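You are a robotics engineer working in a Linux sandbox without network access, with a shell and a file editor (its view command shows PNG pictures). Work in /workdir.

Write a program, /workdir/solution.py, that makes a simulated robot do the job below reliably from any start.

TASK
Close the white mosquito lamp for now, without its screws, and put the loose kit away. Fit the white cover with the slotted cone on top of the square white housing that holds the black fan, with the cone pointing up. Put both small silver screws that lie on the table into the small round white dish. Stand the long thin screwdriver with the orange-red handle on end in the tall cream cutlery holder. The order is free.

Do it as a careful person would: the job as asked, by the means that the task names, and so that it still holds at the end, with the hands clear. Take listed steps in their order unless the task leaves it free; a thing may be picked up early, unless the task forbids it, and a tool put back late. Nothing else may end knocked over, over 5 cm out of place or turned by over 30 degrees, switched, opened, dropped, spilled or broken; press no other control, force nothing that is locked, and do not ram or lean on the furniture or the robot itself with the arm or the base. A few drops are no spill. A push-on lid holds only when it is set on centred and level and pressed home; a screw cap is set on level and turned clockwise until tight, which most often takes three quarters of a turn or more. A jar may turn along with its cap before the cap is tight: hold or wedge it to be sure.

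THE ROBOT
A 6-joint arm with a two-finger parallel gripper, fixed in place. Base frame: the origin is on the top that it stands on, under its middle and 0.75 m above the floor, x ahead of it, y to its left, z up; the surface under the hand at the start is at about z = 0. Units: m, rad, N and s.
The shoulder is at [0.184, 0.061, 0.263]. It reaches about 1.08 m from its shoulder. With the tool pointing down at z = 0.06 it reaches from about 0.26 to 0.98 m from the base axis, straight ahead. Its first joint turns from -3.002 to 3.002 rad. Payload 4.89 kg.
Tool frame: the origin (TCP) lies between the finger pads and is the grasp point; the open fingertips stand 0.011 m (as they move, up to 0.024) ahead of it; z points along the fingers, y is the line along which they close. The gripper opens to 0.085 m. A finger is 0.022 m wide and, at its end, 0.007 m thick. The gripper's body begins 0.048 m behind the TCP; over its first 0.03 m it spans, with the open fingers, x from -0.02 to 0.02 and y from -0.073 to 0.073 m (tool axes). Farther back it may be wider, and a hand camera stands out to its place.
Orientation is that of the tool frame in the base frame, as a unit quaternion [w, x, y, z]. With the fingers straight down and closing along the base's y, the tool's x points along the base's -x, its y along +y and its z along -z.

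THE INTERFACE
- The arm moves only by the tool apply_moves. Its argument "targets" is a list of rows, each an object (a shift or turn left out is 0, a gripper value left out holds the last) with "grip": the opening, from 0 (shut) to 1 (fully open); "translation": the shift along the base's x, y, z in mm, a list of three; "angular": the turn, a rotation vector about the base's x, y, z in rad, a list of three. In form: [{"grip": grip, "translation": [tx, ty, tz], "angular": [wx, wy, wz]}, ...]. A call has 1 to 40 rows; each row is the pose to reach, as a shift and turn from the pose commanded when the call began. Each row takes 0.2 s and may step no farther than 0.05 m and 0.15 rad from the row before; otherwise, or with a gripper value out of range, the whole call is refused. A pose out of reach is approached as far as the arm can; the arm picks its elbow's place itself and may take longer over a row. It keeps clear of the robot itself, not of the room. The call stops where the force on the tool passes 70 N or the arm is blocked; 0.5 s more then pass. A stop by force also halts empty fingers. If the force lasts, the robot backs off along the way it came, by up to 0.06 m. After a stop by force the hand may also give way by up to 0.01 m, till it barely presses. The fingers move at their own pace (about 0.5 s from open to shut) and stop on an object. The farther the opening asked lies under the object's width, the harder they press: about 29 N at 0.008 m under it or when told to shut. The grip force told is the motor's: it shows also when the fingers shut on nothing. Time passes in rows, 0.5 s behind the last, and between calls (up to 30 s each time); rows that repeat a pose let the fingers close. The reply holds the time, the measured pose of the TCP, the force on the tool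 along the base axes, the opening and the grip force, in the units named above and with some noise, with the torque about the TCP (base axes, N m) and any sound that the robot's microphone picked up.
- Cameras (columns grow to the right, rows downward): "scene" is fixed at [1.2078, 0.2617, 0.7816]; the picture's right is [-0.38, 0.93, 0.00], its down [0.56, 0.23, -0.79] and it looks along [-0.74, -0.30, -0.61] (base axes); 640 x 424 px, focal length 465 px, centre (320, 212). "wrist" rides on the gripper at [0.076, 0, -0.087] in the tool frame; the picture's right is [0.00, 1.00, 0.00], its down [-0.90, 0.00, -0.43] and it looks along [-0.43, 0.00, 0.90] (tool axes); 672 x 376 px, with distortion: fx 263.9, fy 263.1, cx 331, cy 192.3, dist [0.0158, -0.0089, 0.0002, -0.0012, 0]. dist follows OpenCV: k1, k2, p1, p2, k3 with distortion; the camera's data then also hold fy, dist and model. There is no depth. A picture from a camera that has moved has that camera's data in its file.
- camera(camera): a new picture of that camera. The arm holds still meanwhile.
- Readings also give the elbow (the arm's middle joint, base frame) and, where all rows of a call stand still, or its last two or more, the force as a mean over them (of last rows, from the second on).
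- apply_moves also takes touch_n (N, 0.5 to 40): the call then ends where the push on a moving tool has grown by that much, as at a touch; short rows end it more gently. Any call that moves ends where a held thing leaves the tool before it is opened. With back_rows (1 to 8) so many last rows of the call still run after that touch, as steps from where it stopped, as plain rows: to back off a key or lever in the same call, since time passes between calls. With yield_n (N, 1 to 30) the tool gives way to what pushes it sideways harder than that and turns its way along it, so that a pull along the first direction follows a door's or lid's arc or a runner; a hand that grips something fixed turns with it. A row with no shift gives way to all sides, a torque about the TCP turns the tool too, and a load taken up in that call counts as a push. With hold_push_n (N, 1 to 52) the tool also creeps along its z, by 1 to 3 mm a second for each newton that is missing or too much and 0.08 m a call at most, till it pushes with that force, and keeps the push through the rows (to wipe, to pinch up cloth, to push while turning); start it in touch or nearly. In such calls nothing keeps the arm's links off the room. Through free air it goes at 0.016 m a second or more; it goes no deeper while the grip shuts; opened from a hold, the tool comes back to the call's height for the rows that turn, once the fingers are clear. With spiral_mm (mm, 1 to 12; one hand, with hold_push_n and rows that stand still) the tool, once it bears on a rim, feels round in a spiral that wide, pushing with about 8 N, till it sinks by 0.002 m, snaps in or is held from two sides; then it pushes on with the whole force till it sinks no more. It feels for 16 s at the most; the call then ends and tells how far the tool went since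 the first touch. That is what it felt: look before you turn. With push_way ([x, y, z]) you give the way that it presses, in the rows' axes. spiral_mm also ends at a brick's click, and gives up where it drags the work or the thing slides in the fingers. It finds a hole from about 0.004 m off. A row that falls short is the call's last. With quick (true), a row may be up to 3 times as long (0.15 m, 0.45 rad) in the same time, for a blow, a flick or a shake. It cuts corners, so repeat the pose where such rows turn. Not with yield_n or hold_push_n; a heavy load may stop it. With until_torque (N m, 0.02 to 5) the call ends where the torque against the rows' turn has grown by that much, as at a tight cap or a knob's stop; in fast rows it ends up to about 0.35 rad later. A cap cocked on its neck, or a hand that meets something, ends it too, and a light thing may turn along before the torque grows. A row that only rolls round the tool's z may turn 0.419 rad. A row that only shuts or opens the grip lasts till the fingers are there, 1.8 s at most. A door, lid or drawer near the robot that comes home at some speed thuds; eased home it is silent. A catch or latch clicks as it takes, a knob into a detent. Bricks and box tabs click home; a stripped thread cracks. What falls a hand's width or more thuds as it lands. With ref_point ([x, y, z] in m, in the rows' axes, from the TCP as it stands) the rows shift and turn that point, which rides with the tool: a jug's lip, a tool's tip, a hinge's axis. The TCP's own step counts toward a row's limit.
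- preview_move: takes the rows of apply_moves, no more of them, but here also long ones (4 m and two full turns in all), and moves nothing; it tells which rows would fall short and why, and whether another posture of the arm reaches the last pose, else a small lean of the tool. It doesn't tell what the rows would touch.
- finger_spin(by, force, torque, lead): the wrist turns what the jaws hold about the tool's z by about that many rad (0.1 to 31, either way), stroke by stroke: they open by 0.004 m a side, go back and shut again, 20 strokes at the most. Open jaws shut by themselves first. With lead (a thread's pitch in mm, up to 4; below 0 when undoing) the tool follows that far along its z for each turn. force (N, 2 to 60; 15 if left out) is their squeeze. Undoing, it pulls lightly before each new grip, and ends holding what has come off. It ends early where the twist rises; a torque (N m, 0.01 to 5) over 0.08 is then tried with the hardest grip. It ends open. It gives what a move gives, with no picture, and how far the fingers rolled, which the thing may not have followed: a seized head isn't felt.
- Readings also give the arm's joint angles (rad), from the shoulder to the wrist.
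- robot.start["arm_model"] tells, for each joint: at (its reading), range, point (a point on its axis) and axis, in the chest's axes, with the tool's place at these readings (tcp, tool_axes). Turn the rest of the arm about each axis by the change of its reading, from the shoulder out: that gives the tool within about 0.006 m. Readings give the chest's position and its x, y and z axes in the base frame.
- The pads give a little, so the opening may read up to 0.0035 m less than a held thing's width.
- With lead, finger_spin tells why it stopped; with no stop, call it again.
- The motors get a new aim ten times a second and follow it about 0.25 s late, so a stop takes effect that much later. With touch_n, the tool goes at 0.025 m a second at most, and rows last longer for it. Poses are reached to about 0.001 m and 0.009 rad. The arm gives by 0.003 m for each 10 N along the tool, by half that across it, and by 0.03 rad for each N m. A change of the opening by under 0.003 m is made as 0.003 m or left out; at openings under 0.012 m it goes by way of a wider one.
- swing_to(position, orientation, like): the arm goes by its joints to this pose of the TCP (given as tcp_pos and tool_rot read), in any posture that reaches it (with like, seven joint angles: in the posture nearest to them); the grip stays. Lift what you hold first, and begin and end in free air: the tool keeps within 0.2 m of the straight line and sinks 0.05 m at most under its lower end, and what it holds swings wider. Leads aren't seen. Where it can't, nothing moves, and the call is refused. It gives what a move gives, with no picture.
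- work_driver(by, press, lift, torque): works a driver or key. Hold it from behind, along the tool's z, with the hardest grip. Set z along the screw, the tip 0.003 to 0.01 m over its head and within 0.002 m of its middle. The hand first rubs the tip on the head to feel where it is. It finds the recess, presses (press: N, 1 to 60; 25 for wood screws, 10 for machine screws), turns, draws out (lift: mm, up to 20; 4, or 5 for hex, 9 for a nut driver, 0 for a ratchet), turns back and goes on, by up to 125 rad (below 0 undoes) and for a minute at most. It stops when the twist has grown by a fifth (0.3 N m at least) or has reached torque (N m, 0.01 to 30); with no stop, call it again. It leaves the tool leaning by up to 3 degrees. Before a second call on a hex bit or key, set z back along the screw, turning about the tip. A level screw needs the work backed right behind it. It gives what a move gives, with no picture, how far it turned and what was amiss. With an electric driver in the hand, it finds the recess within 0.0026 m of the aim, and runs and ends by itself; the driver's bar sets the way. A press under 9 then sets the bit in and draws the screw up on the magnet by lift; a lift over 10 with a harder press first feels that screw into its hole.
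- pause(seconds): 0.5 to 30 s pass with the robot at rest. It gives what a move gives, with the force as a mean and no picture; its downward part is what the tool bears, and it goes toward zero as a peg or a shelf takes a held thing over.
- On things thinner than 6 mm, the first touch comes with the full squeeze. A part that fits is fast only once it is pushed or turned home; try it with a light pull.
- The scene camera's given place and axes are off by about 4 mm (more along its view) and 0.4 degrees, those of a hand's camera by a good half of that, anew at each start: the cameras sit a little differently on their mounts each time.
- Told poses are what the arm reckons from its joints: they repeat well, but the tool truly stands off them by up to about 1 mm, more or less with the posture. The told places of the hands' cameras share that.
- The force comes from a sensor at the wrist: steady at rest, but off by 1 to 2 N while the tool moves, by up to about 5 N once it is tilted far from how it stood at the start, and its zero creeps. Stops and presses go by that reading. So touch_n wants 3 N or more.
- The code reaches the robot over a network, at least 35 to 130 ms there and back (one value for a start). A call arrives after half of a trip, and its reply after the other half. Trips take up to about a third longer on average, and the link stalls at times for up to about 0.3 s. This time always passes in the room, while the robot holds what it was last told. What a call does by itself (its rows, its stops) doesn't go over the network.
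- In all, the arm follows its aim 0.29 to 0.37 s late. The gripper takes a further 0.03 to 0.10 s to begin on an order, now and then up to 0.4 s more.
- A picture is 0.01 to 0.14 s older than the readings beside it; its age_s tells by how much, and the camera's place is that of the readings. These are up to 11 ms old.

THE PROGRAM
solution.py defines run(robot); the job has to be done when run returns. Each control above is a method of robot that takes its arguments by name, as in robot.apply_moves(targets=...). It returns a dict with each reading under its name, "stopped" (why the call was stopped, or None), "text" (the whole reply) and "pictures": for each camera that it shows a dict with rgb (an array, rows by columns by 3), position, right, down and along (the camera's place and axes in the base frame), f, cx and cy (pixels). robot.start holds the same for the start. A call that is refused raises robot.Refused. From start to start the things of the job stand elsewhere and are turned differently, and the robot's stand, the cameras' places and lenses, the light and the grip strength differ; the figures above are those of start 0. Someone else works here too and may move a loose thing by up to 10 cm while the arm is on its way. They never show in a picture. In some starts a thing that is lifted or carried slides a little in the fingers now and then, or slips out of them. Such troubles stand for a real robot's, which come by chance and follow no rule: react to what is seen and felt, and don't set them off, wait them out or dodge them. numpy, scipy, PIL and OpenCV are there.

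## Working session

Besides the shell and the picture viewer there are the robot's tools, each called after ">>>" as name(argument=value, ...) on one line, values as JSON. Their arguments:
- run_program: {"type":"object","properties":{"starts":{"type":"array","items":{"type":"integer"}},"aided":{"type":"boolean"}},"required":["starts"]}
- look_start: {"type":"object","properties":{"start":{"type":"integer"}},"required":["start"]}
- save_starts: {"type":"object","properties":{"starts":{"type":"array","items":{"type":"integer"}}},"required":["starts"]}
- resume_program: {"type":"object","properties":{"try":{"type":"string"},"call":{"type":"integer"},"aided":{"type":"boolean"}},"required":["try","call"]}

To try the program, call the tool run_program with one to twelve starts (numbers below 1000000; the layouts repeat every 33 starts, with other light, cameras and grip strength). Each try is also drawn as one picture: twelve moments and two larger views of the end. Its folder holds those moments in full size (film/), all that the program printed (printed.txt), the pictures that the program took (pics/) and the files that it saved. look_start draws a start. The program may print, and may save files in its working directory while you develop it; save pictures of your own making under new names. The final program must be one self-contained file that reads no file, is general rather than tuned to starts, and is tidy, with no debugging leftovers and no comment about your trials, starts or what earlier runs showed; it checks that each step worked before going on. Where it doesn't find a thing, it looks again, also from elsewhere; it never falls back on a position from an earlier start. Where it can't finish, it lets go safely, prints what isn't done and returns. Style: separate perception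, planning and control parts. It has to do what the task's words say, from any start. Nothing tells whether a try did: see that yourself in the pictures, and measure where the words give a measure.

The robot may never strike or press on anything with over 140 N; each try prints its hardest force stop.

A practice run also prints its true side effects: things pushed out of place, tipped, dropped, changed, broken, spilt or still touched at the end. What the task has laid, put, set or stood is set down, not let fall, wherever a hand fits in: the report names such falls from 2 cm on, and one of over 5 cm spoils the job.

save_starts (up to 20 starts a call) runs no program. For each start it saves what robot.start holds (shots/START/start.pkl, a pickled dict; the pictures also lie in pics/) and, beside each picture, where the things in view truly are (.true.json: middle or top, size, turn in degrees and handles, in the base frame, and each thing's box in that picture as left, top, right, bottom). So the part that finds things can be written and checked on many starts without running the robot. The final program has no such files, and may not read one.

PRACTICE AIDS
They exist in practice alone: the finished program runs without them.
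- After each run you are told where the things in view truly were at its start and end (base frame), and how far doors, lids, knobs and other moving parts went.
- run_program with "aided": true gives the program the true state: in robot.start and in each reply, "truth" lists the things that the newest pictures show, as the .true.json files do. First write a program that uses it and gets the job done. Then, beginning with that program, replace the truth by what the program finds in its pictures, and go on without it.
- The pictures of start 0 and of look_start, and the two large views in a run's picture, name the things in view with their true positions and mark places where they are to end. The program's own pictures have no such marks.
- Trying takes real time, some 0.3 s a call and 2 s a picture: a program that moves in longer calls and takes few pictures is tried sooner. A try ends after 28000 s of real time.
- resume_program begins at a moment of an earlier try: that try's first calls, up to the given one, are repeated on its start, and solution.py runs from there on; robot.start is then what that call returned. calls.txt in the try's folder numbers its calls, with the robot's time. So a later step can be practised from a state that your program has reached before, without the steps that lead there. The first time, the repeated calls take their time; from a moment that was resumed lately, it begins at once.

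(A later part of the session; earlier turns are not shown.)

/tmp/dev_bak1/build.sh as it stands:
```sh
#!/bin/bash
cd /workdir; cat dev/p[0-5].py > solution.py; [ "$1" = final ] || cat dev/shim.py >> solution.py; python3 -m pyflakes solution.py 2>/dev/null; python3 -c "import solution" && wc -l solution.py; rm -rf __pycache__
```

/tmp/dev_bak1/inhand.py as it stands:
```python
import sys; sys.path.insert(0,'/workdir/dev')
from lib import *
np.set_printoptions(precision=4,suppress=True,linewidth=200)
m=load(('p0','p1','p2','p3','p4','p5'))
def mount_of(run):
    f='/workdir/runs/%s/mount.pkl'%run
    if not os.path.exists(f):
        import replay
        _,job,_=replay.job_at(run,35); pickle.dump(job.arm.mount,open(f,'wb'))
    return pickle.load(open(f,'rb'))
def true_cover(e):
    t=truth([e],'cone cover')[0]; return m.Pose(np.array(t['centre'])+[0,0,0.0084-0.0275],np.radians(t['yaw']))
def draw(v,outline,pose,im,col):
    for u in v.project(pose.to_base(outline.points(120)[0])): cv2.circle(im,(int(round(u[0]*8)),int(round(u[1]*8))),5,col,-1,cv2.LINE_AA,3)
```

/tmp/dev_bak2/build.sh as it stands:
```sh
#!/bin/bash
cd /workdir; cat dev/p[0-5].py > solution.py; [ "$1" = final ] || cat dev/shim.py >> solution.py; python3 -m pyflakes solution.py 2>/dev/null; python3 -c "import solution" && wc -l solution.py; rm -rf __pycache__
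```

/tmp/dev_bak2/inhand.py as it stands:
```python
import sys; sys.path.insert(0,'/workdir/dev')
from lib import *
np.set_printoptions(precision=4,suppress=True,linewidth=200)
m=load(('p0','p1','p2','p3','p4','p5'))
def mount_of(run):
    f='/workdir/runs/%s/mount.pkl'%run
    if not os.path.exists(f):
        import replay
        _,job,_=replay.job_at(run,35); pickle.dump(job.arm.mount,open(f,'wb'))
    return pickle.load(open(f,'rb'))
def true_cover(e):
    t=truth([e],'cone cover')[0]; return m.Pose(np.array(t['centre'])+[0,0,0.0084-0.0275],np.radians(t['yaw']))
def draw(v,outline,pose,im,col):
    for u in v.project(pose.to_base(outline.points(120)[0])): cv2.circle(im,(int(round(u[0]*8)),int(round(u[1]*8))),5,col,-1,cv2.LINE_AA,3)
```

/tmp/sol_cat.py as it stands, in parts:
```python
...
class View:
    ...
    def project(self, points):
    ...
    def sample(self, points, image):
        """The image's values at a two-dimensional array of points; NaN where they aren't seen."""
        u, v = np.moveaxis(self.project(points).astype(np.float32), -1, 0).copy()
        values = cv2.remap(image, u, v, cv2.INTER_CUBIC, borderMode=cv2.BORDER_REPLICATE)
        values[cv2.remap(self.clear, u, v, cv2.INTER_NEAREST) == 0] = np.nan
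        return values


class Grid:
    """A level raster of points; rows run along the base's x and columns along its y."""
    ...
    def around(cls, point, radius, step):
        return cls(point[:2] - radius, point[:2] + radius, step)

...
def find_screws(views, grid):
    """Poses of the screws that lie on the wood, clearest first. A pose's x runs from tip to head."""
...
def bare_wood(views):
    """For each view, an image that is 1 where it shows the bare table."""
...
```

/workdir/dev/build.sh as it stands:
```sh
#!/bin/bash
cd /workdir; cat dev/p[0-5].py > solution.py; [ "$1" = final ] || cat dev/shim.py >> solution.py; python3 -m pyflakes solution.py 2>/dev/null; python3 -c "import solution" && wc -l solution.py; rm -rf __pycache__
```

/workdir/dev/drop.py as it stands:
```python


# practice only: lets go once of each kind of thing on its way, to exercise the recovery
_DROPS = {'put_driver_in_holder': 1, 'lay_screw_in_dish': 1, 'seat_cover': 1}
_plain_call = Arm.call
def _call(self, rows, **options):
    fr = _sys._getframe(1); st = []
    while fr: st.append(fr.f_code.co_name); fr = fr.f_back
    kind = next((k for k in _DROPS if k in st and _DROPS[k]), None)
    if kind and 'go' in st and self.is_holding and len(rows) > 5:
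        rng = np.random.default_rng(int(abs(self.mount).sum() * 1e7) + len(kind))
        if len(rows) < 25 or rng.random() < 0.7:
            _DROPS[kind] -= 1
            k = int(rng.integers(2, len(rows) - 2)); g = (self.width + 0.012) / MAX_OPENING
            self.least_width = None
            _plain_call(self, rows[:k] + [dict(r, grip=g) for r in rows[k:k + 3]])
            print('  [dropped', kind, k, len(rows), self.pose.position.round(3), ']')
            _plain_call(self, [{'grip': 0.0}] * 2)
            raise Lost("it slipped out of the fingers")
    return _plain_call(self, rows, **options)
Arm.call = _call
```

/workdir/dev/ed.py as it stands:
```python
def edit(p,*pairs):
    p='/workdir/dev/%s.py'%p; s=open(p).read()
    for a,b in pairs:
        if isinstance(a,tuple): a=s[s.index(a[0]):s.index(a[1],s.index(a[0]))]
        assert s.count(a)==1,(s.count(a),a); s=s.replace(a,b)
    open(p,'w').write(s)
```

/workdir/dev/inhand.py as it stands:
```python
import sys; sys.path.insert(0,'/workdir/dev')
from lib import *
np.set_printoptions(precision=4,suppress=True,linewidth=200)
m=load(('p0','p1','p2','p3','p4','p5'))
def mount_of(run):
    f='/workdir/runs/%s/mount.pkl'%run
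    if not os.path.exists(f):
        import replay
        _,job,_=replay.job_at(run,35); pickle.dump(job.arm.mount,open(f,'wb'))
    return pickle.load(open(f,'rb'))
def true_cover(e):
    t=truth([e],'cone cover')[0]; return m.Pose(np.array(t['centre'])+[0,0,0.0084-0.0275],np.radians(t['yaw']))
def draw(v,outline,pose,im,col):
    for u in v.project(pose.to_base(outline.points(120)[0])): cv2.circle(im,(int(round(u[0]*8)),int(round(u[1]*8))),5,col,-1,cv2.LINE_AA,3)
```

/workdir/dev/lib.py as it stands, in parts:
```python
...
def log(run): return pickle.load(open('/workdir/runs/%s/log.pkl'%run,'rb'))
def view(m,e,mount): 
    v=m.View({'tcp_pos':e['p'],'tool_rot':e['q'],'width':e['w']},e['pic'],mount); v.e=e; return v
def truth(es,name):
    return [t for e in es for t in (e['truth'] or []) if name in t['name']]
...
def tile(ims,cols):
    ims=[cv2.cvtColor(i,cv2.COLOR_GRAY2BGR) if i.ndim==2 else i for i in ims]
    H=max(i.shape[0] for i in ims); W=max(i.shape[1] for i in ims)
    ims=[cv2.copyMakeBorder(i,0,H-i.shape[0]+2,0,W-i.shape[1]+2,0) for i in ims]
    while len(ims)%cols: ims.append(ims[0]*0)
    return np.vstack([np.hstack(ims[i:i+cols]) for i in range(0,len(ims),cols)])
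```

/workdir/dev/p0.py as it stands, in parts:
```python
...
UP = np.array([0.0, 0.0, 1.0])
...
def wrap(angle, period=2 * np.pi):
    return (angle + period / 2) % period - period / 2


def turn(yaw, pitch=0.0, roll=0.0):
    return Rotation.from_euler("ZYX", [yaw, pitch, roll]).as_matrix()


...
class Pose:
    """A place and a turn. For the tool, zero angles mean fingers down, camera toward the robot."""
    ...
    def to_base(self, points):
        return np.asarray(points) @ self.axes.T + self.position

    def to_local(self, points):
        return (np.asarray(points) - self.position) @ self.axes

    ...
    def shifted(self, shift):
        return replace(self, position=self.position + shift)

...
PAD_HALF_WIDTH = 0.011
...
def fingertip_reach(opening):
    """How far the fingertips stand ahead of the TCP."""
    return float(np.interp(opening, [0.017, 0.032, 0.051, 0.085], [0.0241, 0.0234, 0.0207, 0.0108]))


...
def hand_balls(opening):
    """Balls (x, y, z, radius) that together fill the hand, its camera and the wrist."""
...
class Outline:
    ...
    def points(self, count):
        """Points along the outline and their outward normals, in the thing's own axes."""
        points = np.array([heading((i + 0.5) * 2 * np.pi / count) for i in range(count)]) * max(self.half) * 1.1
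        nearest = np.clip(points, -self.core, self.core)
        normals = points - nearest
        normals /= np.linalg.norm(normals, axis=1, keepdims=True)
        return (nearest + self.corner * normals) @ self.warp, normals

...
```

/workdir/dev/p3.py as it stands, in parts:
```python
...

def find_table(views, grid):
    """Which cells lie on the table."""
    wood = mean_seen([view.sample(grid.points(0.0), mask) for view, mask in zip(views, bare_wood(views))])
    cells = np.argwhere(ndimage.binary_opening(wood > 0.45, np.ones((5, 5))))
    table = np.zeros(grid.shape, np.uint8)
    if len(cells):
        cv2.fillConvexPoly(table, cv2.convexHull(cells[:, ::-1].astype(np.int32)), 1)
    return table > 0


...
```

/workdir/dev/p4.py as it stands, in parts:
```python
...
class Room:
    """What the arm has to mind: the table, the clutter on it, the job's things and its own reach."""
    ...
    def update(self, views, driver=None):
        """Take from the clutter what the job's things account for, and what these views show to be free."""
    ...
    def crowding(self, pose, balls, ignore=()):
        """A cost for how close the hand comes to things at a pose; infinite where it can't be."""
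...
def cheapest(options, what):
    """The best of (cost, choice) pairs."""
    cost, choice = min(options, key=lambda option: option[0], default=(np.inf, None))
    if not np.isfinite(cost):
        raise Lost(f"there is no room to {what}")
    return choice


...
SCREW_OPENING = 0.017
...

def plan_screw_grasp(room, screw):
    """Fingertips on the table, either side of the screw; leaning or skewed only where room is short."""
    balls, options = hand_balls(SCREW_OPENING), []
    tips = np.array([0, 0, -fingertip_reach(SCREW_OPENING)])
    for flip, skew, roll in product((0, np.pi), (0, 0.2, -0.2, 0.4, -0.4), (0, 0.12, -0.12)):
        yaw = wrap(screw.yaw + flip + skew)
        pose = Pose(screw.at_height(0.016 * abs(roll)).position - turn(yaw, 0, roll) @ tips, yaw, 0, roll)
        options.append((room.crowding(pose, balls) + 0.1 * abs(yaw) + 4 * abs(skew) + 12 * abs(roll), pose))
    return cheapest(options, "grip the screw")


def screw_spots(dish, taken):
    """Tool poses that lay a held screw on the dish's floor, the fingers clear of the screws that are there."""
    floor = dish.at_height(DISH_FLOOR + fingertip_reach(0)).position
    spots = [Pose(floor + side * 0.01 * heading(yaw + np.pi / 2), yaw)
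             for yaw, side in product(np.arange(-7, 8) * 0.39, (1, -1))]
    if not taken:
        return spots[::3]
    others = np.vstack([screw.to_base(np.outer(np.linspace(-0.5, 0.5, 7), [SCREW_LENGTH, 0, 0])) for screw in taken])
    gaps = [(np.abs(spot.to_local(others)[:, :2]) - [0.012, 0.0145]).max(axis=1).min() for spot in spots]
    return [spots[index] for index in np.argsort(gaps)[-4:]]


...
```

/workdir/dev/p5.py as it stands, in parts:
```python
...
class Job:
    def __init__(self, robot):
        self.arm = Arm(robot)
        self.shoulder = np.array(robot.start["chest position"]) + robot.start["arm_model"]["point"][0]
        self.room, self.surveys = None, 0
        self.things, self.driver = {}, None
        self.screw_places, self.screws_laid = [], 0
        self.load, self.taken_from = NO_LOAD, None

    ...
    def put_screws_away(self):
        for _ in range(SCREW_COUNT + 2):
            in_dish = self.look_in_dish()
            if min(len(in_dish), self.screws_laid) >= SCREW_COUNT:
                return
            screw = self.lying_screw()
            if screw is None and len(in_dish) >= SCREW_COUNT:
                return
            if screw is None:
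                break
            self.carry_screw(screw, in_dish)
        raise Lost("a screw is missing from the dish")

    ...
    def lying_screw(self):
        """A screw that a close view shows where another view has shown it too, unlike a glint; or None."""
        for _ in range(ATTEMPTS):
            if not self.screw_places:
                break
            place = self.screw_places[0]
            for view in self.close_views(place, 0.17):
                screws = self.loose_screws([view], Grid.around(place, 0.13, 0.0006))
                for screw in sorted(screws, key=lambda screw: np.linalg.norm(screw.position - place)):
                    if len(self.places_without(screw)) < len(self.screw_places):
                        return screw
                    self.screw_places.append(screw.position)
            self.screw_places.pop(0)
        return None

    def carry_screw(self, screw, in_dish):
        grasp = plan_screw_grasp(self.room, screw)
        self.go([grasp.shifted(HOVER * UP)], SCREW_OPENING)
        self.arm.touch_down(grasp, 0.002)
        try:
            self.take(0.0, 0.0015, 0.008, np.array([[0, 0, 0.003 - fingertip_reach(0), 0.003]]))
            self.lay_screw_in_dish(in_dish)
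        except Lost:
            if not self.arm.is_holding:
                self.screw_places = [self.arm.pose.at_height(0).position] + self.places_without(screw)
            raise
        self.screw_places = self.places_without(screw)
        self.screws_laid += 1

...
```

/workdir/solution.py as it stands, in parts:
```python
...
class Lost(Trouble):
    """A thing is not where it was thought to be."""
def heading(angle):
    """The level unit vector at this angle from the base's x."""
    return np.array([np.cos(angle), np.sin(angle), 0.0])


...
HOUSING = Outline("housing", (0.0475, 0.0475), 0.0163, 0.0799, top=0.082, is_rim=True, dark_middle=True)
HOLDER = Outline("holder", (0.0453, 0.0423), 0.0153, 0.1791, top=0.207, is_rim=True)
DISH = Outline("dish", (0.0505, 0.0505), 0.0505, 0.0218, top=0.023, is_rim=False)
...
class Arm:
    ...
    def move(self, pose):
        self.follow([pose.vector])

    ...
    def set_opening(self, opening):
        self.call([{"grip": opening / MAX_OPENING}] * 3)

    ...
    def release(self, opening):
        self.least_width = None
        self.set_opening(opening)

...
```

View /workdir/dev/m1.png

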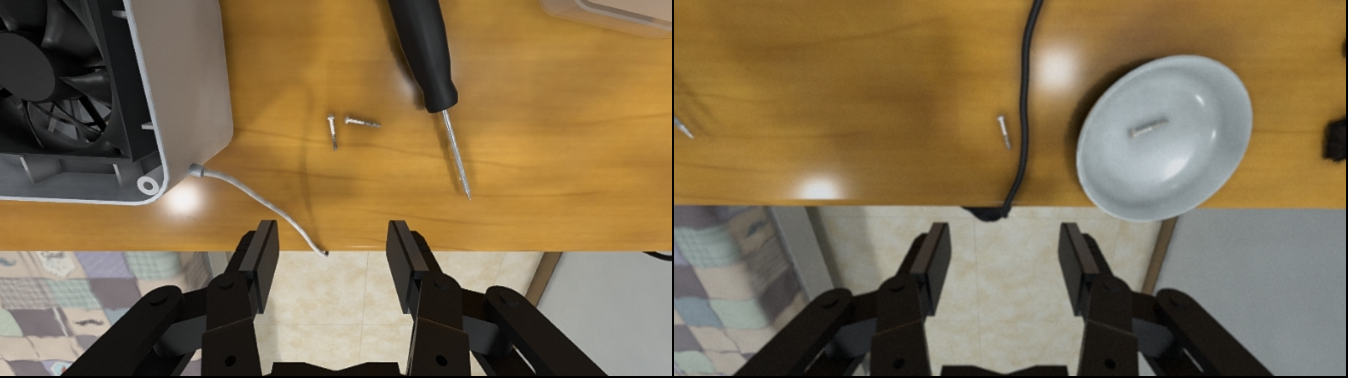

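```bash
cd /workdir && python3 - <<'E'
import sys; sys.path.insert(0,'dev')
from ed import edit
edit('p4',(('def plan_screw_grasp(','def screw_spots('),'''def plan_screw_grasp(room, screw, is_bare, failed):
    """Fingertips on bare table either side of the screw; shifted, skewed or leaning only where room is short."""
    balls, options = hand_balls(SCREW_OPENING), []
    tips = np.array([0, 0, -fingertip_reach(SCREW_OPENING)])
    pads = Grid((-PAD_HALF_WIDTH, 0), (PAD_HALF_WIDTH, 0.007), 0.001).points(0.0) + [0, SCREW_OPENING / 2, 0]
    pads = np.vstack([pads, -pads])
    for flip, skew, roll, along, aside in product((0, np.pi), (0, 0.2, -0.2, 0.4, -0.4), (0, 0.12, -0.12),
                                                  (0, 0.006, -0.006, 0.011, -0.011), (0, 0.0045, -0.0045)):
        spot = Pose(screw.to_base([along, aside, 0]) * [1, 1, 0], wrap(screw.yaw + flip + skew))
        pose = replace(spot, roll=roll).shifted(0.016 * abs(roll) * UP - turn(spot.yaw, 0, roll) @ tips)
        repeats = sum(np.linalg.norm(pose.position - other.position) < 0.004 for other in failed)
        cost = 0.1 * abs(spot.yaw) + 4 * abs(skew) + 12 * abs(roll) + 100 * abs(along) + 200 * abs(aside)
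        cost += 60 * max(0.98 - is_bare(spot.to_base(pads)).mean(), 0) + 3 * repeats
        options.append((room.crowding(pose, balls) + cost, pose))
    return cheapest(options, "grip the screw")


'''))
edit('p3',('''def find_table(''','''def bare_table_test(view):
    """A function that tells at which points on the table the view shows nothing lying."""
    mask = cv2.dilate(bare_wood([view])[0], np.ones((3, 3)))
    return lambda points: view.sample(points, mask) > 0.5


def find_table('''))
edit('p5',('''            screw = self.lying_screw()
''','''            screw, view = self.lying_screw()
'''),('''self.carry_screw(screw, in_dish)
''','''self.carry_screw(screw, view, in_dish)
'''),('''unlike a glint; or None."""''','''unlike a glint; and that view."""'''),
('''                        return screw
''','''                        return screw, view
'''),('''            self.screw_places.pop(0)
        return None
''','''            self.screw_places.pop(0)
        return None, None
'''),('''    def carry_screw(self, screw, in_dish):
        grasp = plan_screw_grasp(self.room, screw)
''','''    def carry_screw(self, screw, view, in_dish):
        grasp = plan_screw_grasp(self.room, screw, bare_table_test(view), self.screw_grasps)
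        self.screw_grasps.append(grasp)
'''),('''        self.screw_places, self.screws_laid = [], 0
''','''        self.screw_places, self.screw_grasps, self.screws_laid = [], [], 0
'''))
E
sed -i 's/def plan_screw_grasp(room, screw, is_bare, failed)/def plan_screw_grasp(room, screw, is_bare, tried)/; s/for other in failed)/for other in tried)/' dev/p4.py
cat > dev/t12.py <<'E'
import sys,time; sys.path.insert(0,'/workdir/dev')
from inhand import *
sh=np.array([0.06,0,0.263])
def area(step): return m.Grid(sh+[0.15,-0.75,0],sh+[0.85,0.75,0],step)
ims=[]
for run,idx in (('025_start30',369),('025_start38',140),('023_start17',0),('023_start18',0),('023_start21',0),('023_start23',0),('023_start26',0),('023_start27',0),('023_start28',0),('023_start29',0)):
    L=log(run); mo=mount_of(run) if idx==0 else np.zeros(6); vs=[view(m,e,mo) for e in L[:25] if e['call']=='camera']; things={}
    room=m.Room(sh,area(0.005),vs,things)
    t=truth(L[:25],'housing')[0]; things[m.HOUSING]=m.Pose(np.array([*t['centre'][:2],0.08]),np.radians(t['yaw'])); room.update(vs)
    for i in [idx] if idx else [i for i,e in enumerate(L) if e['call']=='camera' and 'lying_screw' in e['tag']]:
        v=view(m,L[i],mo); c=v.centre+[0.037,0,0]; S=m.find_screws([v],m.Grid.around(c,0.04,0.0006))
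        im=cv2.cvtColor(L[i]['pic']['rgb'],cv2.COLOR_RGB2BGR).copy()
        for s in S:
            t0=time.time(); g=m.plan_screw_grasp(room,s,m.bare_table_test(v),[]); tip=g.to_base([0,0,-0.024])
            print(run,i,(s.to_local(tip)[:2]*1e3).round(1),'skew %.2f roll %.2f'%(m.wrap(g.yaw-s.yaw,np.pi),g.roll),'%.1fs'%(time.time()-t0))
            for sd in (1,-1): cv2.polylines(im,[np.round(v.project(g.to_base([[x,sd*y,-0.024] for x,y in ((-.011,.0085),(.011,.0085),(.011,.0155),(-.011,.0155))]))).astype(np.int32)],True,(0,255,0),1)
        if idx: ims.append(cv2.resize(im[60:200,260:420],None,fx=3,fy=3))
cv2.imwrite('dev/m1.png',tile(ims,2))
E
python3 dev/t12.py
```

```text
025_start30 369 [-11.  -0.] skew 0.00 roll 0.00 0.2s
025_start30 369 [0. 0.] skew 0.00 roll 0.00 0.2sTraceback (most recent call last):
  File "/workdir/dev/t12.py", line 14, in <module>
    t0=time.time(); g=m.plan_screw_grasp(room,s,m.bare_table_test(v),[]); tip=g.to_base([0,0,-0.024])
                      ~~~~~~~~~~~~~~~~~~^^^^^^^^^^^^^^^^^^^^^^^^^^^^^^^^
  File "/tmp/sol_cat.py", line 897, in plan_screw_grasp
    return cheapest(options, "grip the screw")
  File "/tmp/sol_cat.py", line 806, in cheapest
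    raise Lost(f"there is no room to {what}")
sol.Lost: there is no room to grip the screw
```

View /workdir/dev/m1.png

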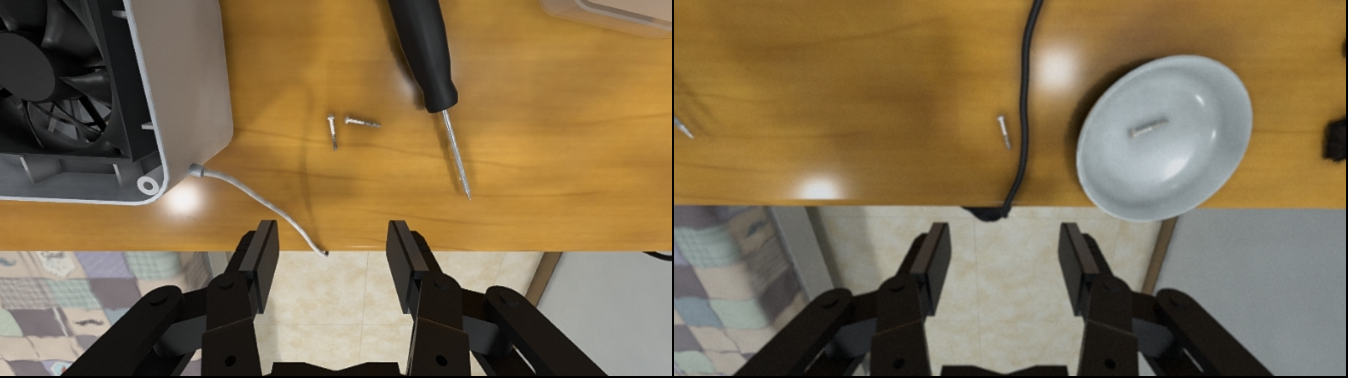

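```bash
cd /workdir && sed -i "s/; room.update(vs)/; t=truth(L[:25],'small dish')[0]; things[m.DISH]=m.Pose(np.array([*t['centre'][:2],0.0218])); room.update(vs,m.find_driver(vs,area(0.002)))/" dev/t12.py && python3 dev/t12.py
```

```text
025_start30 369 [-11.  -0.] skew 0.00 roll 0.00 0.2s
025_start30 369 [0. 0.] skew 0.00 roll 0.00 0.2s
025_start38 140 [11.   4.5] skew 0.00 roll 0.00 0.2s
023_start17 65 [0. 0.] skew 0.00 roll 0.00 0.2s
023_start17 90 [0. 0.] skew 0.00 roll 0.00 0.2s
023_start18 65 [0. 0.] skew 0.00 roll 0.00 0.2s
023_start18 91 [0. 0.] skew 0.00 roll 0.00 0.2s
023_start21 65 [0. 0.] skew 0.00 roll 0.00 0.2s
023_start21 85 [0. 0.] skew 0.00 roll 0.00 0.2s
023_start23 98 [0. 0.] skew 0.00 roll 0.00 0.2s
023_start23 118 [0. 0.] skew 0.00 roll 0.00 0.2s
023_start26 65 [0. 0.] skew 0.00 roll 0.00 0.2s
023_start26 89 [0. 0.] skew 0.00 roll 0.00 0.2s
023_start27 64 [0. 0.] skew 0.00 roll 0.00 0.2s
023_start27 88 [0. 0.] skew 0.00 roll 0.00 0.2s
023_start28 69 [0. 0.] skew 0.00 roll 0.00 0.2s
023_start28 93 [0. 0.] skew 0.00 roll 0.00 0.2s
023_start29 65 [0. 0.] skew 0.00 roll 0.00 0.2s
023_start29 89 [0. 0.] skew 0.00 roll 0.00 0.2s
```

View /workdir/dev/m1.png

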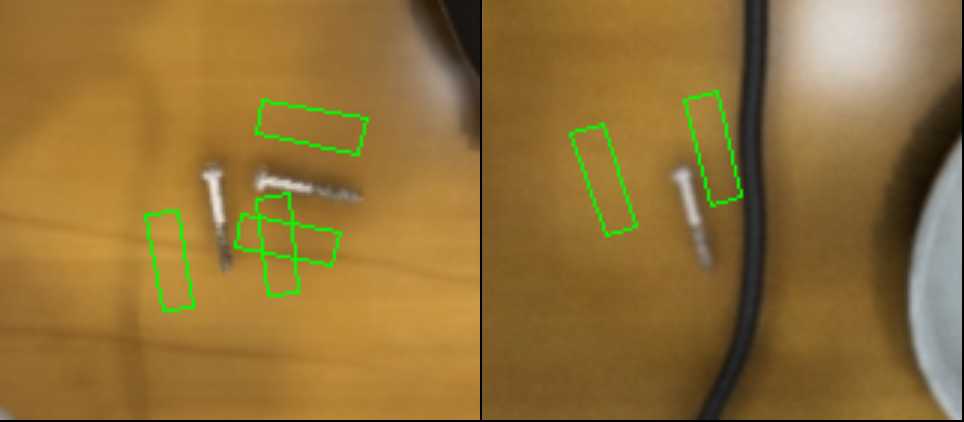

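```bash
cd /workdir && cat > dev/drop2.py <<'E'


# practice only: stale places and a cover let go over the housing, to exercise the recovery
def _once(name, fn):
    plain, state = getattr(Job, name), []
    def wrapped(self, *a):
        if not state:
            state.append(1); fn(self, np.random.default_rng(int(abs(self.arm.mount).sum() * 1e7) + len(name)))
        return plain(self, *a)
    setattr(Job, name, wrapped)
def _stale(outline, lo, hi):
    def fn(job, rng):
        d = rng.uniform(lo, hi) * heading(rng.uniform(-np.pi, np.pi)); print('  [stale', outline.name, d.round(3), ']')
        job.things[outline] = job.things[outline].shifted(d)
    return fn
def _drop(job, rng):
    d = rng.uniform(0.0, 0.03) * heading(rng.uniform(-np.pi, np.pi)); print('  [cover let go', d.round(3), ']')
    job.arm.move(job.arm.pose.shifted(d)); job.arm.release(0.045); job.arm.set_opening(0.03)
    raise Lost("it slipped out of the fingers")
_once('put_driver_in_holder', _stale(HOLDER, 0.03, 0.08))
_once('lay_screw_in_dish', _stale(DISH, 0.03, 0.09))
_once('seat_cover', _stale(HOUSING, 0.03, 0.08))
_once('press_home', _drop)
E
sed -i 's/; job.arm.set_opening(0.03)/; job.arm.weight(); job.arm.set_opening(0.027)/' dev/drop2.py
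dev/build.sh && cat dev/drop2.py >> solution.py && python3 -c "import solution"; rm -rf __pycache__
```

```text
1516 solution.py
```

>>> run_program(starts=[39,40,41,42], aided=true)

```text
start 39: the program ran to its end; ended at 513 s after 287 calls; force stops 0; side effects: none; picture: runs/026_start39/film.png
truly, at the start (base frame, m): slotted cone cover middle [0.54, -0.477, 0.027], turned 60.0 degrees; mosquito lamp housing middle [0.612, -0.218, 0.04], turned 87.0 degrees; small dish middle [0.64, 0.3, 0.011], turned 90.0 degrees; red screwdriver middle [0.641, 0.146, 0.006], turned 94.0 degrees; cutlery holder middle [0.543, 0.05, 0.11], turned 81.0 degrees; warm button middle [0.382, -0.386, 0.186], slid to -0.0 (shut 0.0, open 0.002); cook button middle [0.402, -0.364, 0.186], slid to -0.0 (shut 0.0, open 0.002); stop button middle [0.242, -0.398, 0.186], slid to -0.0 (shut 0.0, open 0.002); rice cooker lid middle [0.3, -0.279, 0.173], turned to 0.1 degrees (shut 0.0, open 88.0); lid release button middle [0.319, -0.437, 0.139], slid to -0.0 (shut 0.0, open 0.004); rice cooker handle middle [0.284, -0.155, 0.13], turned to -0.0 degrees (shut 0.0, open 98.0); rice cooker middle [0.3, -0.275, 0.079], turned 97.0 degrees
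truly, at the end (base frame, m): slotted cone cover middle [0.611, -0.218, 0.101], turned 87.0 degrees; mosquito lamp housing middle [0.611, -0.218, 0.04], turned 87.0 degrees; long screw middle [0.647, 0.308, 0.006], turned -146.0 degrees; small dish middle [0.64, 0.3, 0.011], turned 90.0 degrees; long screw middle [0.631, 0.295, 0.006], turned -148.0 degrees; red screwdriver middle [0.565, 0.045, 0.113], turned 81.0 degrees; cutlery holder middle [0.543, 0.05, 0.11], turned 81.0 degrees; fan rotor middle [0.611, -0.218, 0.066], turned to 5.5 degrees (shut 0.0, open 360.0); lamp fan middle [0.611, -0.218, 0.065], turned 84.0 degrees; cook button middle [0.402, -0.364, 0.186], slid to -0.0 (shut 0.0, open 0.002); black screwdriver middle [0.625, -0.046, 0.011], turned -64.0 degrees; warm button middle [0.382, -0.386, 0.186], slid to -0.0 (shut 0.0, open 0.002); rice cooker lid middle [0.3, -0.279, 0.173], turned to 0.1 degrees (shut 0.0, open 88.0); rice cooker handle middle [0.284, -0.155, 0.13], turned to -0.0 degrees (shut 0.0, open 98.0); clear drip tray middle [0.543, 0.049, 0.013], turned 81.0 degrees; rice cooker middle [0.3, -0.275, 0.079], turned 97.0 degrees
truly, parts that move: warm button slides from 0 (shut) to 2 (open) mm: -0 at the start, -0 to -0 on the way, -0 at the end; cook button slides from 0 (shut) to 2 (open) mm: -0 at the start, -0 to -0 on the way, -0 at the end; stop button slides from 0 (shut) to 2 (open) mm: -0 at the start, -0 to -0 on the way, -0 at the end; rice cooker lid turns from 0 (shut) to 88 (open) degrees: 0.1 at the start, 0.1 to 0.1 on the way, 0.1 at the end; lid release button slides from 0 (shut) to 4 (open) mm: -0 at the start, -0 to -0 on the way, -0 at the end; rice cooker handle turns from 0 (shut) to 98 (open) degrees: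 -0 at the start, -0 to -0 on the way, -0 at the end; fan rotor turns from 0 (shut) to 360 (open) degrees: 5 at the start, 5 to 5.5 on the way, 5.5 at the end; hot air brush switch slides from 0 (shut) to 14 (open) mm: -0 at the start, -0 to -0 on the way, -0 at the end
  [stale holder [0.014 0.064 0.   ] ]
Done: stand the screwdriver in the cutlery holder
  [stale dish [0.046 0.035 0.   ] ]
Done: put both screws into the dish
  [stale housing [-0.052  0.029  0.   ] ]
  the housing was not found
  on the way back: it slipped out of the fingers
  [cover let go [-0.016  0.009  0.   ] ]
  it slipped out of the fingers
Done: fit the cover on the housing

start 40: the program ran to its end; ended at 468 s after 267 calls; force stops 0; side effects: none; picture: runs/026_start40/film.png
truly, at the start (base frame, m): slotted cone cover middle [0.673, -0.494, 0.027], turned 88.0 degrees; mosquito lamp housing middle [0.612, -0.218, 0.04], turned 87.0 degrees; small dish middle [0.64, 0.3, 0.011], turned 90.0 degrees; red screwdriver middle [0.641, 0.146, 0.006], turned 94.0 degrees; cutlery holder middle [0.543, 0.05, 0.11], turned 81.0 degrees
truly, at the end (base frame, m): slotted cone cover middle [0.611, -0.218, 0.101], turned 87.0 degrees; mosquito lamp housing middle [0.611, -0.218, 0.04], turned 87.0 degrees; small dish middle [0.642, 0.298, 0.011], turned 92.0 degrees; long screw middle [0.653, 0.276, 0.006], turned -165.0 degrees; red screwdriver middle [0.567, 0.044, 0.114], turned 81.0 degrees; cutlery holder middle [0.543, 0.05, 0.11], turned 81.0 degrees; fan rotor middle [0.612, -0.217, 0.066], turned to 5.8 degrees (shut 0.0, open 360.0); lamp fan middle [0.612, -0.217, 0.065], turned 84.0 degrees; cook button middle [0.402, -0.364, 0.186], slid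 to -0.0 (shut 0.0, open 0.002); warm button middle [0.382, -0.386, 0.186], slid to -0.0 (shut 0.0, open 0.002); black screwdriver middle [0.625, -0.046, 0.011], turned -64.0 degrees; rice cooker lid middle [0.3, -0.279, 0.173], turned to 0.1 degrees (shut 0.0, open 88.0); rice cooker handle middle [0.284, -0.155, 0.13], turned to -0.0 degrees (shut 0.0, open 98.0); clear drip tray middle [0.543, 0.049, 0.013], turned 81.0 degrees; rice cooker middle [0.3, -0.275, 0.079], turned 97.0 degrees
truly, parts that move: cook button slides from 0 (shut) to 2 (open) mm: -0 at the start, -0 to -0 on the way, -0 at the end; warm button slides from 0 (shut) to 2 (open) mm: -0 at the start, -0 to -0 on the way, -0 at the end; rice cooker lid turns from 0 (shut) to 88 (open) degrees: 0.1 at the start, 0.1 to 0.1 on the way, 0.1 at the end; stop button slides from 0 (shut) to 2 (open) mm: -0 at the start, -0 to -0 on the way, -0 at the end; rice cooker handle turns from 0 (shut) to 98 (open) degrees: -0 at the start, -0 to -0 on the way, -0 at the end; fan rotor turns from 0 (shut) to 360 (open) degrees: 5 at the start, 5 to 5.8 on the way, 5.8 at the end; hot air brush switch slides from 0 (shut) to 14 (open) mm: -0 at the start, -0 to -0 on the way, -0 at the end; power strip switch turns from -12 (shut) to 12 (open) degrees: 12 at the start, 12 to 12 on the way, 12 at the end
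  [stale holder [0.046 0.033 0.   ] ]
Done: stand the screwdriver in the cutlery holder
  [stale dish [ 0.024 -0.022  0.   ] ]
Done: put both screws into the dish
  [stale housing [-0.041  0.031  0.   ] ]
  it slipped out of the fingers
  [cover let go [-0.01   0.008  0.   ] ]
  it slipped out of the fingers
Done: fit the cover on the housing

start 41: the program ran to its end; ended at 475 s after 264 calls; force stops 0; side effects: none; picture: runs/026_start41/film.png
truly, at the start (base frame, m): slotted cone cover middle [0.612, -0.447, 0.027], turned 169.0 degrees; mosquito lamp housing middle [0.612, -0.168, 0.04], turned 87.0 degrees; small dish middle [0.64, 0.35, 0.011], turned 90.0 degrees; red screwdriver middle [0.641, 0.196, 0.006], turned 94.0 degrees; cutlery holder middle [0.543, 0.1, 0.11], turned 81.0 degrees
truly, at the end (base frame, m): slotted cone cover middle [0.611, -0.168, 0.101], turned 87.0 degrees; mosquito lamp housing middle [0.611, -0.168, 0.04], turned 87.0 degrees; small dish middle [0.64, 0.35, 0.011], turned 90.0 degrees; red screwdriver middle [0.565, 0.095, 0.113], turned 81.0 degrees; cutlery holder middle [0.543, 0.1, 0.11], turned 81.0 degrees; fan rotor middle [0.611, -0.168, 0.066], turned to 5.4 degrees (shut 0.0, open 360.0); lamp fan middle [0.611, -0.168, 0.065], turned 84.0 degrees; black screwdriver middle [0.625, 0.004, 0.011], turned -64.0 degrees; rice cooker lid middle [0.3, -0.229, 0.173], turned to 0.1 degrees (shut 0.0, open 88.0); rice cooker handle middle [0.284, -0.105, 0.13], turned to -0.0 degrees (shut 0.0, open 98.0); clear drip tray middle [0.543, 0.099, 0.013], turned 81.0 degrees; rice cooker middle [0.3, -0.225, 0.079], turned 97.0 degrees
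truly, parts that move: cook button slides from 0 (shut) to 2 (open) mm: -0 at the start, -0 to -0 on the way, -0 at the end; rice cooker lid turns from 0 (shut) to 88 (open) degrees: 0.1 at the start, 0.1 to 0.1 on the way, 0.1 at the end; rice cooker handle turns from 0 (shut) to 98 (open) degrees: -0 at the start, -0 to -0 on the way, -0 at the end; fan rotor turns from 0 (shut) to 360 (open) degrees: 5 at the start, 5 to 5.4 on the way, 5.4 at the end; warm button slides from 0 (shut) to 2 (open) mm: -0 at the start, -0 to -0 on the way, -0 at the end; stop button slides from 0 (shut) to 2 (open) mm: -0 at the start, -0 to -0 on the way, -0 at the end; hot air brush switch slides from 0 (shut) to 14 (open) mm: -0 at the start, -0 to -0 on the way, -0 at the end; power strip switch turns from -12 (shut) to 12 (open) degrees: 12 at the start, 12 to 12 on the way, 12 at the end
  [stale holder [-0.023 -0.065  0.   ] ]
  there is no room to stand the screwdriver up
Done: stand the screwdriver in the cutlery holder
  [stale dish [-0.046  0.027  0.   ] ]
Done: put both screws into the dish
  [stale housing [0.05  0.042 0.   ] ]
  [cover let go [0.016 0.014 0.   ] ]
  it slipped out of the fingers
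Done: fit the cover on the housing

start 42: the program ran to its end; ended at 515 s after 283 calls; force stops 0; side effects: none; picture: runs/026_start42/film.png
truly, at the start (base frame, m): slotted cone cover middle [0.671, -0.483, 0.027], turned -104.0 degrees; mosquito lamp housing middle [0.612, -0.218, 0.04], turned 87.0 degrees; small dish middle [0.64, 0.3, 0.011], turned 90.0 degrees; red screwdriver middle [0.641, 0.146, 0.006], turned 94.0 degrees; cutlery holder middle [0.543, 0.05, 0.11], turned 81.0 degrees; fan lead middle [0.573, -0.19, 0.078]; cook button middle [0.402, -0.364, 0.186], slid to -0.0 (shut 0.0, open 0.002); fan rotor middle [0.611, -0.218, 0.066], turned to 5.0 degrees (shut 0.0, open 360.0); lamp fan middle [0.611, -0.218, 0.065], turned 84.0 degrees; rice cooker lid middle [0.3, -0.279, 0.173], turned to 0.1 degrees (shut 0.0, open 88.0); warm button middle [0.382, -0.386, 0.186], slid to -0.0 (shut 0.0, open 0.002); rice cooker handle middle [0.284, -0.155, 0.13], turned to -0.0 degrees (shut 0.0, open 98.0); black screwdriver middle [0.625, -0.046, 0.011], turned -64.0 degrees
truly, at the end (base frame, m): slotted cone cover middle [0.616, -0.221, 0.104], turned -94.0 degrees; mosquito lamp housing middle [0.612, -0.219, 0.04], turned 87.0 degrees; small dish middle [0.64, 0.3, 0.011], turned 90.0 degrees; red screwdriver middle [0.566, 0.044, 0.113], turned 81.0 degrees; cutlery holder middle [0.543, 0.05, 0.11], turned 81.0 degrees; fan rotor middle [0.611, -0.219, 0.066], turned to 5.9 degrees (shut 0.0, open 360.0); cook button middle [0.402, -0.364, 0.186], slid to -0.0 (shut 0.0, open 0.002); warm button middle [0.382, -0.386, 0.186], slid to -0.0 (shut 0.0, open 0.002); black screwdriver middle [0.625,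 -0.046, 0.011], turned -64.0 degrees; rice cooker lid middle [0.3, -0.279, 0.173], turned to 0.1 degrees (shut 0.0, open 88.0); rice cooker handle middle [0.284, -0.155, 0.13], turned to -0.0 degrees (shut 0.0, open 98.0); rice cooker middle [0.3, -0.275, 0.079], turned 97.0 degrees; clear drip tray middle [0.543, 0.049, 0.013], turned 81.0 degrees; stop button middle [0.242, -0.398, 0.186], slid to -0.0 (shut 0.0, open 0.002); green marker middle [0.433, 0.04, 0.008], turned -39.0 degrees
truly, parts that move: cook button slides from 0 (shut) to 2 (open) mm: -0 at the start, -0 to -0 on the way, -0 at the end; fan rotor turns from 0 (shut) to 360 (open) degrees: 5 at the start, 5 to 5.9 on the way, 5.9 at the end; rice cooker lid turns from 0 (shut) to 88 (open) degrees: 0.1 at the start, 0.1 to 0.1 on the way, 0.1 at the end; warm button slides from 0 (shut) to 2 (open) mm: -0 at the start, -0 to -0 on the way, -0 at the end; rice cooker handle turns from 0 (shut) to 98 (open) degrees: -0 at the start, -0 to -0 on the way, -0 at the end; stop button slides from 0 (shut) to 2 (open) mm: -0 at the start, -0 to -0 on the way, -0 at the end; hot air brush switch slides from 0 (shut) to 14 (open) mm: -0 at the start, -0 to -0 on the way, -0 at the end; power strip switch turns from -12 (shut) to 12 (open) degrees: 12 at the start, 12 to 12 on the way, 12 at the end
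  [stale holder [-0.068  0.024  0.   ] ]
  there is no room to stand the screwdriver up
Done: stand the screwdriver in the cutlery holder
  [stale dish [-0.02  -0.075  0.   ] ]
Done: put both screws into the dish
  [stale housing [ 0.039 -0.005  0.   ] ]
  [cover let go [ 0.006 -0.001  0.   ] ]
  it slipped out of the fingers
  the cover may not have stayed on the housing
  the cover has moved
  the cover has moved
  the cover has moved
  the cover has moved
  the cover has moved
NOT done: fit the cover on the housing (the cover has moved)
```

```bash
cd /workdir && python3 dev/show.py 026_start42 seat_cover 135 +cover | grep -v 'tuck_le\|survey' | cut -c1-140 | head -60; python3 dev/show.py 026_start39 seat_cover 24 +cover | cut -c1-140; python3 dev/show.py 026_start40 lay_screw 10 +dish | cut -c1-140;  python3 dev/show.py 026_start40 seat_cover 8 +cover | cut -c1-140
```

```text
196 wrapped/seat_co/go  677.4 -355.7 175.1 11 -0 w32 F-0.1   |678 -356 131 y-93 t0
198 ped/seat_co/look_at/look cam 677.4 -355.9 174.9 11 -0 w32 F-0.3   |678 -356 131 y-93 t0
199 wrapped/seat_co/go  610.9 -218.6 175.5 11 -0 w32 F-0.7   |612 -218 131 y-93 t1
201 ped/seat_co/look_at/look cam 610.9 -218.8 175.3 11 -0 w32 F-0.6   |612 -219 131 y-93 t1
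202 ed/seat_co/wrapped/_drop  616.4 -219.0 175.4 11 -0 w32 F0.3   |617 -219 131 y-93 t1
203 co/wrapped/_drop/release  616.3 -219.1 175.4 11 -0 w45 F0.3   |615 -219 103 y-92 t3
204 _co/wrapped/_drop/weight  616.3 -219.1 175.4 11 -0 w45 F0.3   |615 -219 103 y-92 t3
205 ed/seat_co/wrapped/_drop  616.4 -219.1 175.4 11 -0 w27 F0.3   |615 -219 103 y-92 t3
232 locate/go  533.4 -390.4 335.4 -39 35 w54 F-0.7   |615 -219 103 y-92 t3
233 locate/go  647.7 -219.2 197.5 -0 -0 w54 F-0.2   |615 -219 103 y-92 t3
235 locate/look cam 647.6 -219.4 197.5 -0 -0 w54 F-0.2   |615 -219 103 y-92 t3
236 reach_f/go  616.8 -222.5 176.7 -0 -0 w54 F-0.3   |615 -219 103 y-92 t3
238 reach_f/check_p/look cam 616.8 -222.3 176.7 -0 -0 w54 F-0.2   |615 -219 103 y-92 t3
239 reach_f/touch_d/feel  615.9 -221.4 147.4 -0 -0 w54 F0.5   |615 -219 103 y-92 t3
241 reach_f/check_p/look cam 615.9 -221.4 147.4 -0 -0 w54 F0.5   |615 -219 103 y-92 t3
242 weight  615.9 -221.4 147.4 -0 -0 w54 F0.5   |615 -219 103 y-92 t3
243 take/grasp  616.1 -221.3 147.8 -0 0 w33 F1.6   |615 -221 104 y-94 t1
244 take  615.3 -221.1 177.3 -0 0 w33 F-0.8   |615 -221 134 y-94 t1
245 weight  615.3 -221.1 177.3 -0 0 w33 F-0.8   |615 -221 134 y-94 t1
246 feel  616.6 -221.2 147.9 -0 0 w33 F-0.1  the force on the tool  |616 -221 104 y-94 t2
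247 let_go/release  616.6 -221.2 147.9 -0 0 w54 F-0.3   |616 -221 104 y-94 t2
248 let_go  616.5 -220.9 177.4 -0 0 w54 F-0.7   |616 -221 104 y-94 t2
249 locate/go  645.1 -219.5 208.6 -0 -0 w54 F-0.2   |616 -221 104 y-94 t2
251 locate/look cam 645.1 -219.6 208.7 -0 -0 w54 F-0.3   |616 -221 104 y-94 t2
252 locate/go  642.1 -219.5 203.5 0 0 w54 F0.1   |616 -221 104 y-94 t2
254 locate/look cam 642.1 -219.5 203.4 0 0 w54 F0.0   |616 -221 104 y-94 t2
255 reach_f/go  599.8 -224.3 182.4 57 0 w54 F-0.2   |616 -221 104 y-94 t2
257 reach_f/check_p/look cam 599.8 -224.3 182.3 57 0 w54 F-0.3   |616 -221 104 y-94 t2
258 locate/go  643.1 -220.6 202.1 0 -0 w54 F-0.7   |616 -221 104 y-94 t2
260 locate/look cam 643.0 -220.6 202.1 0 -0 w54 F-0.7   |616 -221 104 y-94 t2
261 reach_f/go  598.7 -222.5 182.5 57 -0 w54 F-0.2   |616 -221 104 y-94 t2
263 reach_f/check_p/look cam 598.8 -222.4 182.7 57 -0 w54 F-0.1   |616 -221 104 y-94 t2
264 locate/go  642.8 -220.5 202.6 0 0 w54 F-0.3   |616 -221 104 y-94 t2
266 locate/look cam 642.8 -220.5 202.6 0 0 w54 F-0.4   |616 -221 104 y-94 t2
267 reach_f/go  599.1 -223.4 181.9 57 0 w54 F0.0   |616 -221 104 y-94 t2
269 reach_f/check_p/look cam 599.1 -223.3 182.1 57 0 w54 F-0.1   |616 -221 104 y-94 t2
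270 locate/go  642.1 -220.4 202.1 0 0 w54 F-0.2   |616 -221 104 y-94 t2
272 locate/look cam 642.0 -220.4 202.1 0 0 w54 F0.1   |616 -221 104 y-94 t2
273 reach_f/go  599.8 -222.6 182.3 57 0 w54 F0.0   |616 -221 104 y-94 t2
275 reach_f/check_p/look cam 599.9 -222.6 182.5 57 0 w54 F-0.1   |616 -221 104 y-94 t2
276 locate/go  642.9 -220.4 202.1 0 -0 w54 F-0.3   |616 -221 104 y-94 t2
278 locate/look cam 642.9 -220.5 202.1 0 -0 w54 F-0.2   |616 -221 104 y-94 t2
279 reach_f/go  614.0 -231.7 182.5 57 -0 w54 F0.3   |616 -221 104 y-94 t2
281 reach_f/check_p/look cam 614.1 -231.4 182.5 57 -0 w54 F0.1   |616 -221 104 y-94 t2
282   614.3 -231.7 300.1 57 -0 w54 F-0.8   |616 -221 104 y-94 t2
157 wrapped/seat_co/go  542.5 -324.1 176.1 -7 0 w32 F-1.2   |543 -324 131 y92 t0
159 ped/seat_co/look_at/look cam 542.5 -324.1 176.0 -7 0 w32 F-1.2   |543 -324 131 y92 t0
160 rapped/seat_co/locate/go  580.3 -191.8 243.1 -7 0 w32 F-1.0   |581 -192 198 y93 t0
162 pped/seat_co/locate/look cam 580.2 -192.0 243.1 -7 0 w32 F-0.8   |581 -192 197 y93 t0
163 rapped/seat_co/locate/go  561.1 -182.2 305.3 78 -0 w32 F-1.1   |561 -182 260 y178 t0
165 pped/seat_co/locate/look cam 561.2 -182.2 305.3 78 -0 w32 F-1.2   |561 -182 260 y178 t0
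166 rapped/seat_co/locate/go  560.6 -181.1 363.0 -35 -0 w32 F-2.0   |561 -181 317 y65 t0
167 rapped/seat_co/locate/go  560.4 -177.5 393.4 -93 -0 w32 F-1.3   |560 -178 348 y7 t0
169 pped/seat_co/locate/look cam 560.5 -177.6 393.3 -93 -0 w32 F-1.2   |560 -178 348 y7 t0
170 recover/go  540.3 -468.6 119.3 -38 1 w26 F-0.9  the held thing left t  |519 -459 31 y65 t4
171 survey/go  376.3 -382.2 342.9 -50 -0 w26 F-0.6   |518 -461 27 y64 t0
80 rry_s/wrapped/lay_scr/go  683.0 177.5 67.7 112 0 w5 F0.5   |640 300 11 y90 t0
81 rry_s/wrapped/lay_scr/go  656.2 273.9 68.2 111 0 w5 F0.0   |640 300 11 y90 t0
83 y_s/wrapped/lay_scr/look cam 656.1 274.0 68.1 111 0 w5 F0.0   |640 300 11 y90 t0
84 ped/lay_scr/touch_d/feel  656.0 274.6 33.7 111 0 w5 F1.3  the force on the tool  |640 300 11 y90 t0
85 carry_s/wrapped/lay_scr  656.0 273.6 34.5 111 0 w5 F0.5   |641 299 11 y90 t0
86 d/lay_scr/let_go/release  656.0 273.6 34.5 111 0 w13 F0.5   |642 298 11 y92 t0
87 s/wrapped/lay_scr/let_go  656.1 273.6 74.6 111 0 w13 F-0.2   |642 298 11 y92 t0
88 look_in/go  647.2 321.6 64.8 111 0 w13 F0.3   |642 298 11 y92 t0
89 look_in/go  647.3 321.5 64.8 111 0 w54 F0.4   |642 298 11 y92 t0
150 wrapped/seat_co/go  648.3 -439.8 148.0 11 -0 w26 F-0.4  the held thing left t  |648 -453 27 y86 t0
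151 survey/go  375.7 -382.1 342.9 -51 0 w26 F0.4   |648 -453 27 y86 t0
```

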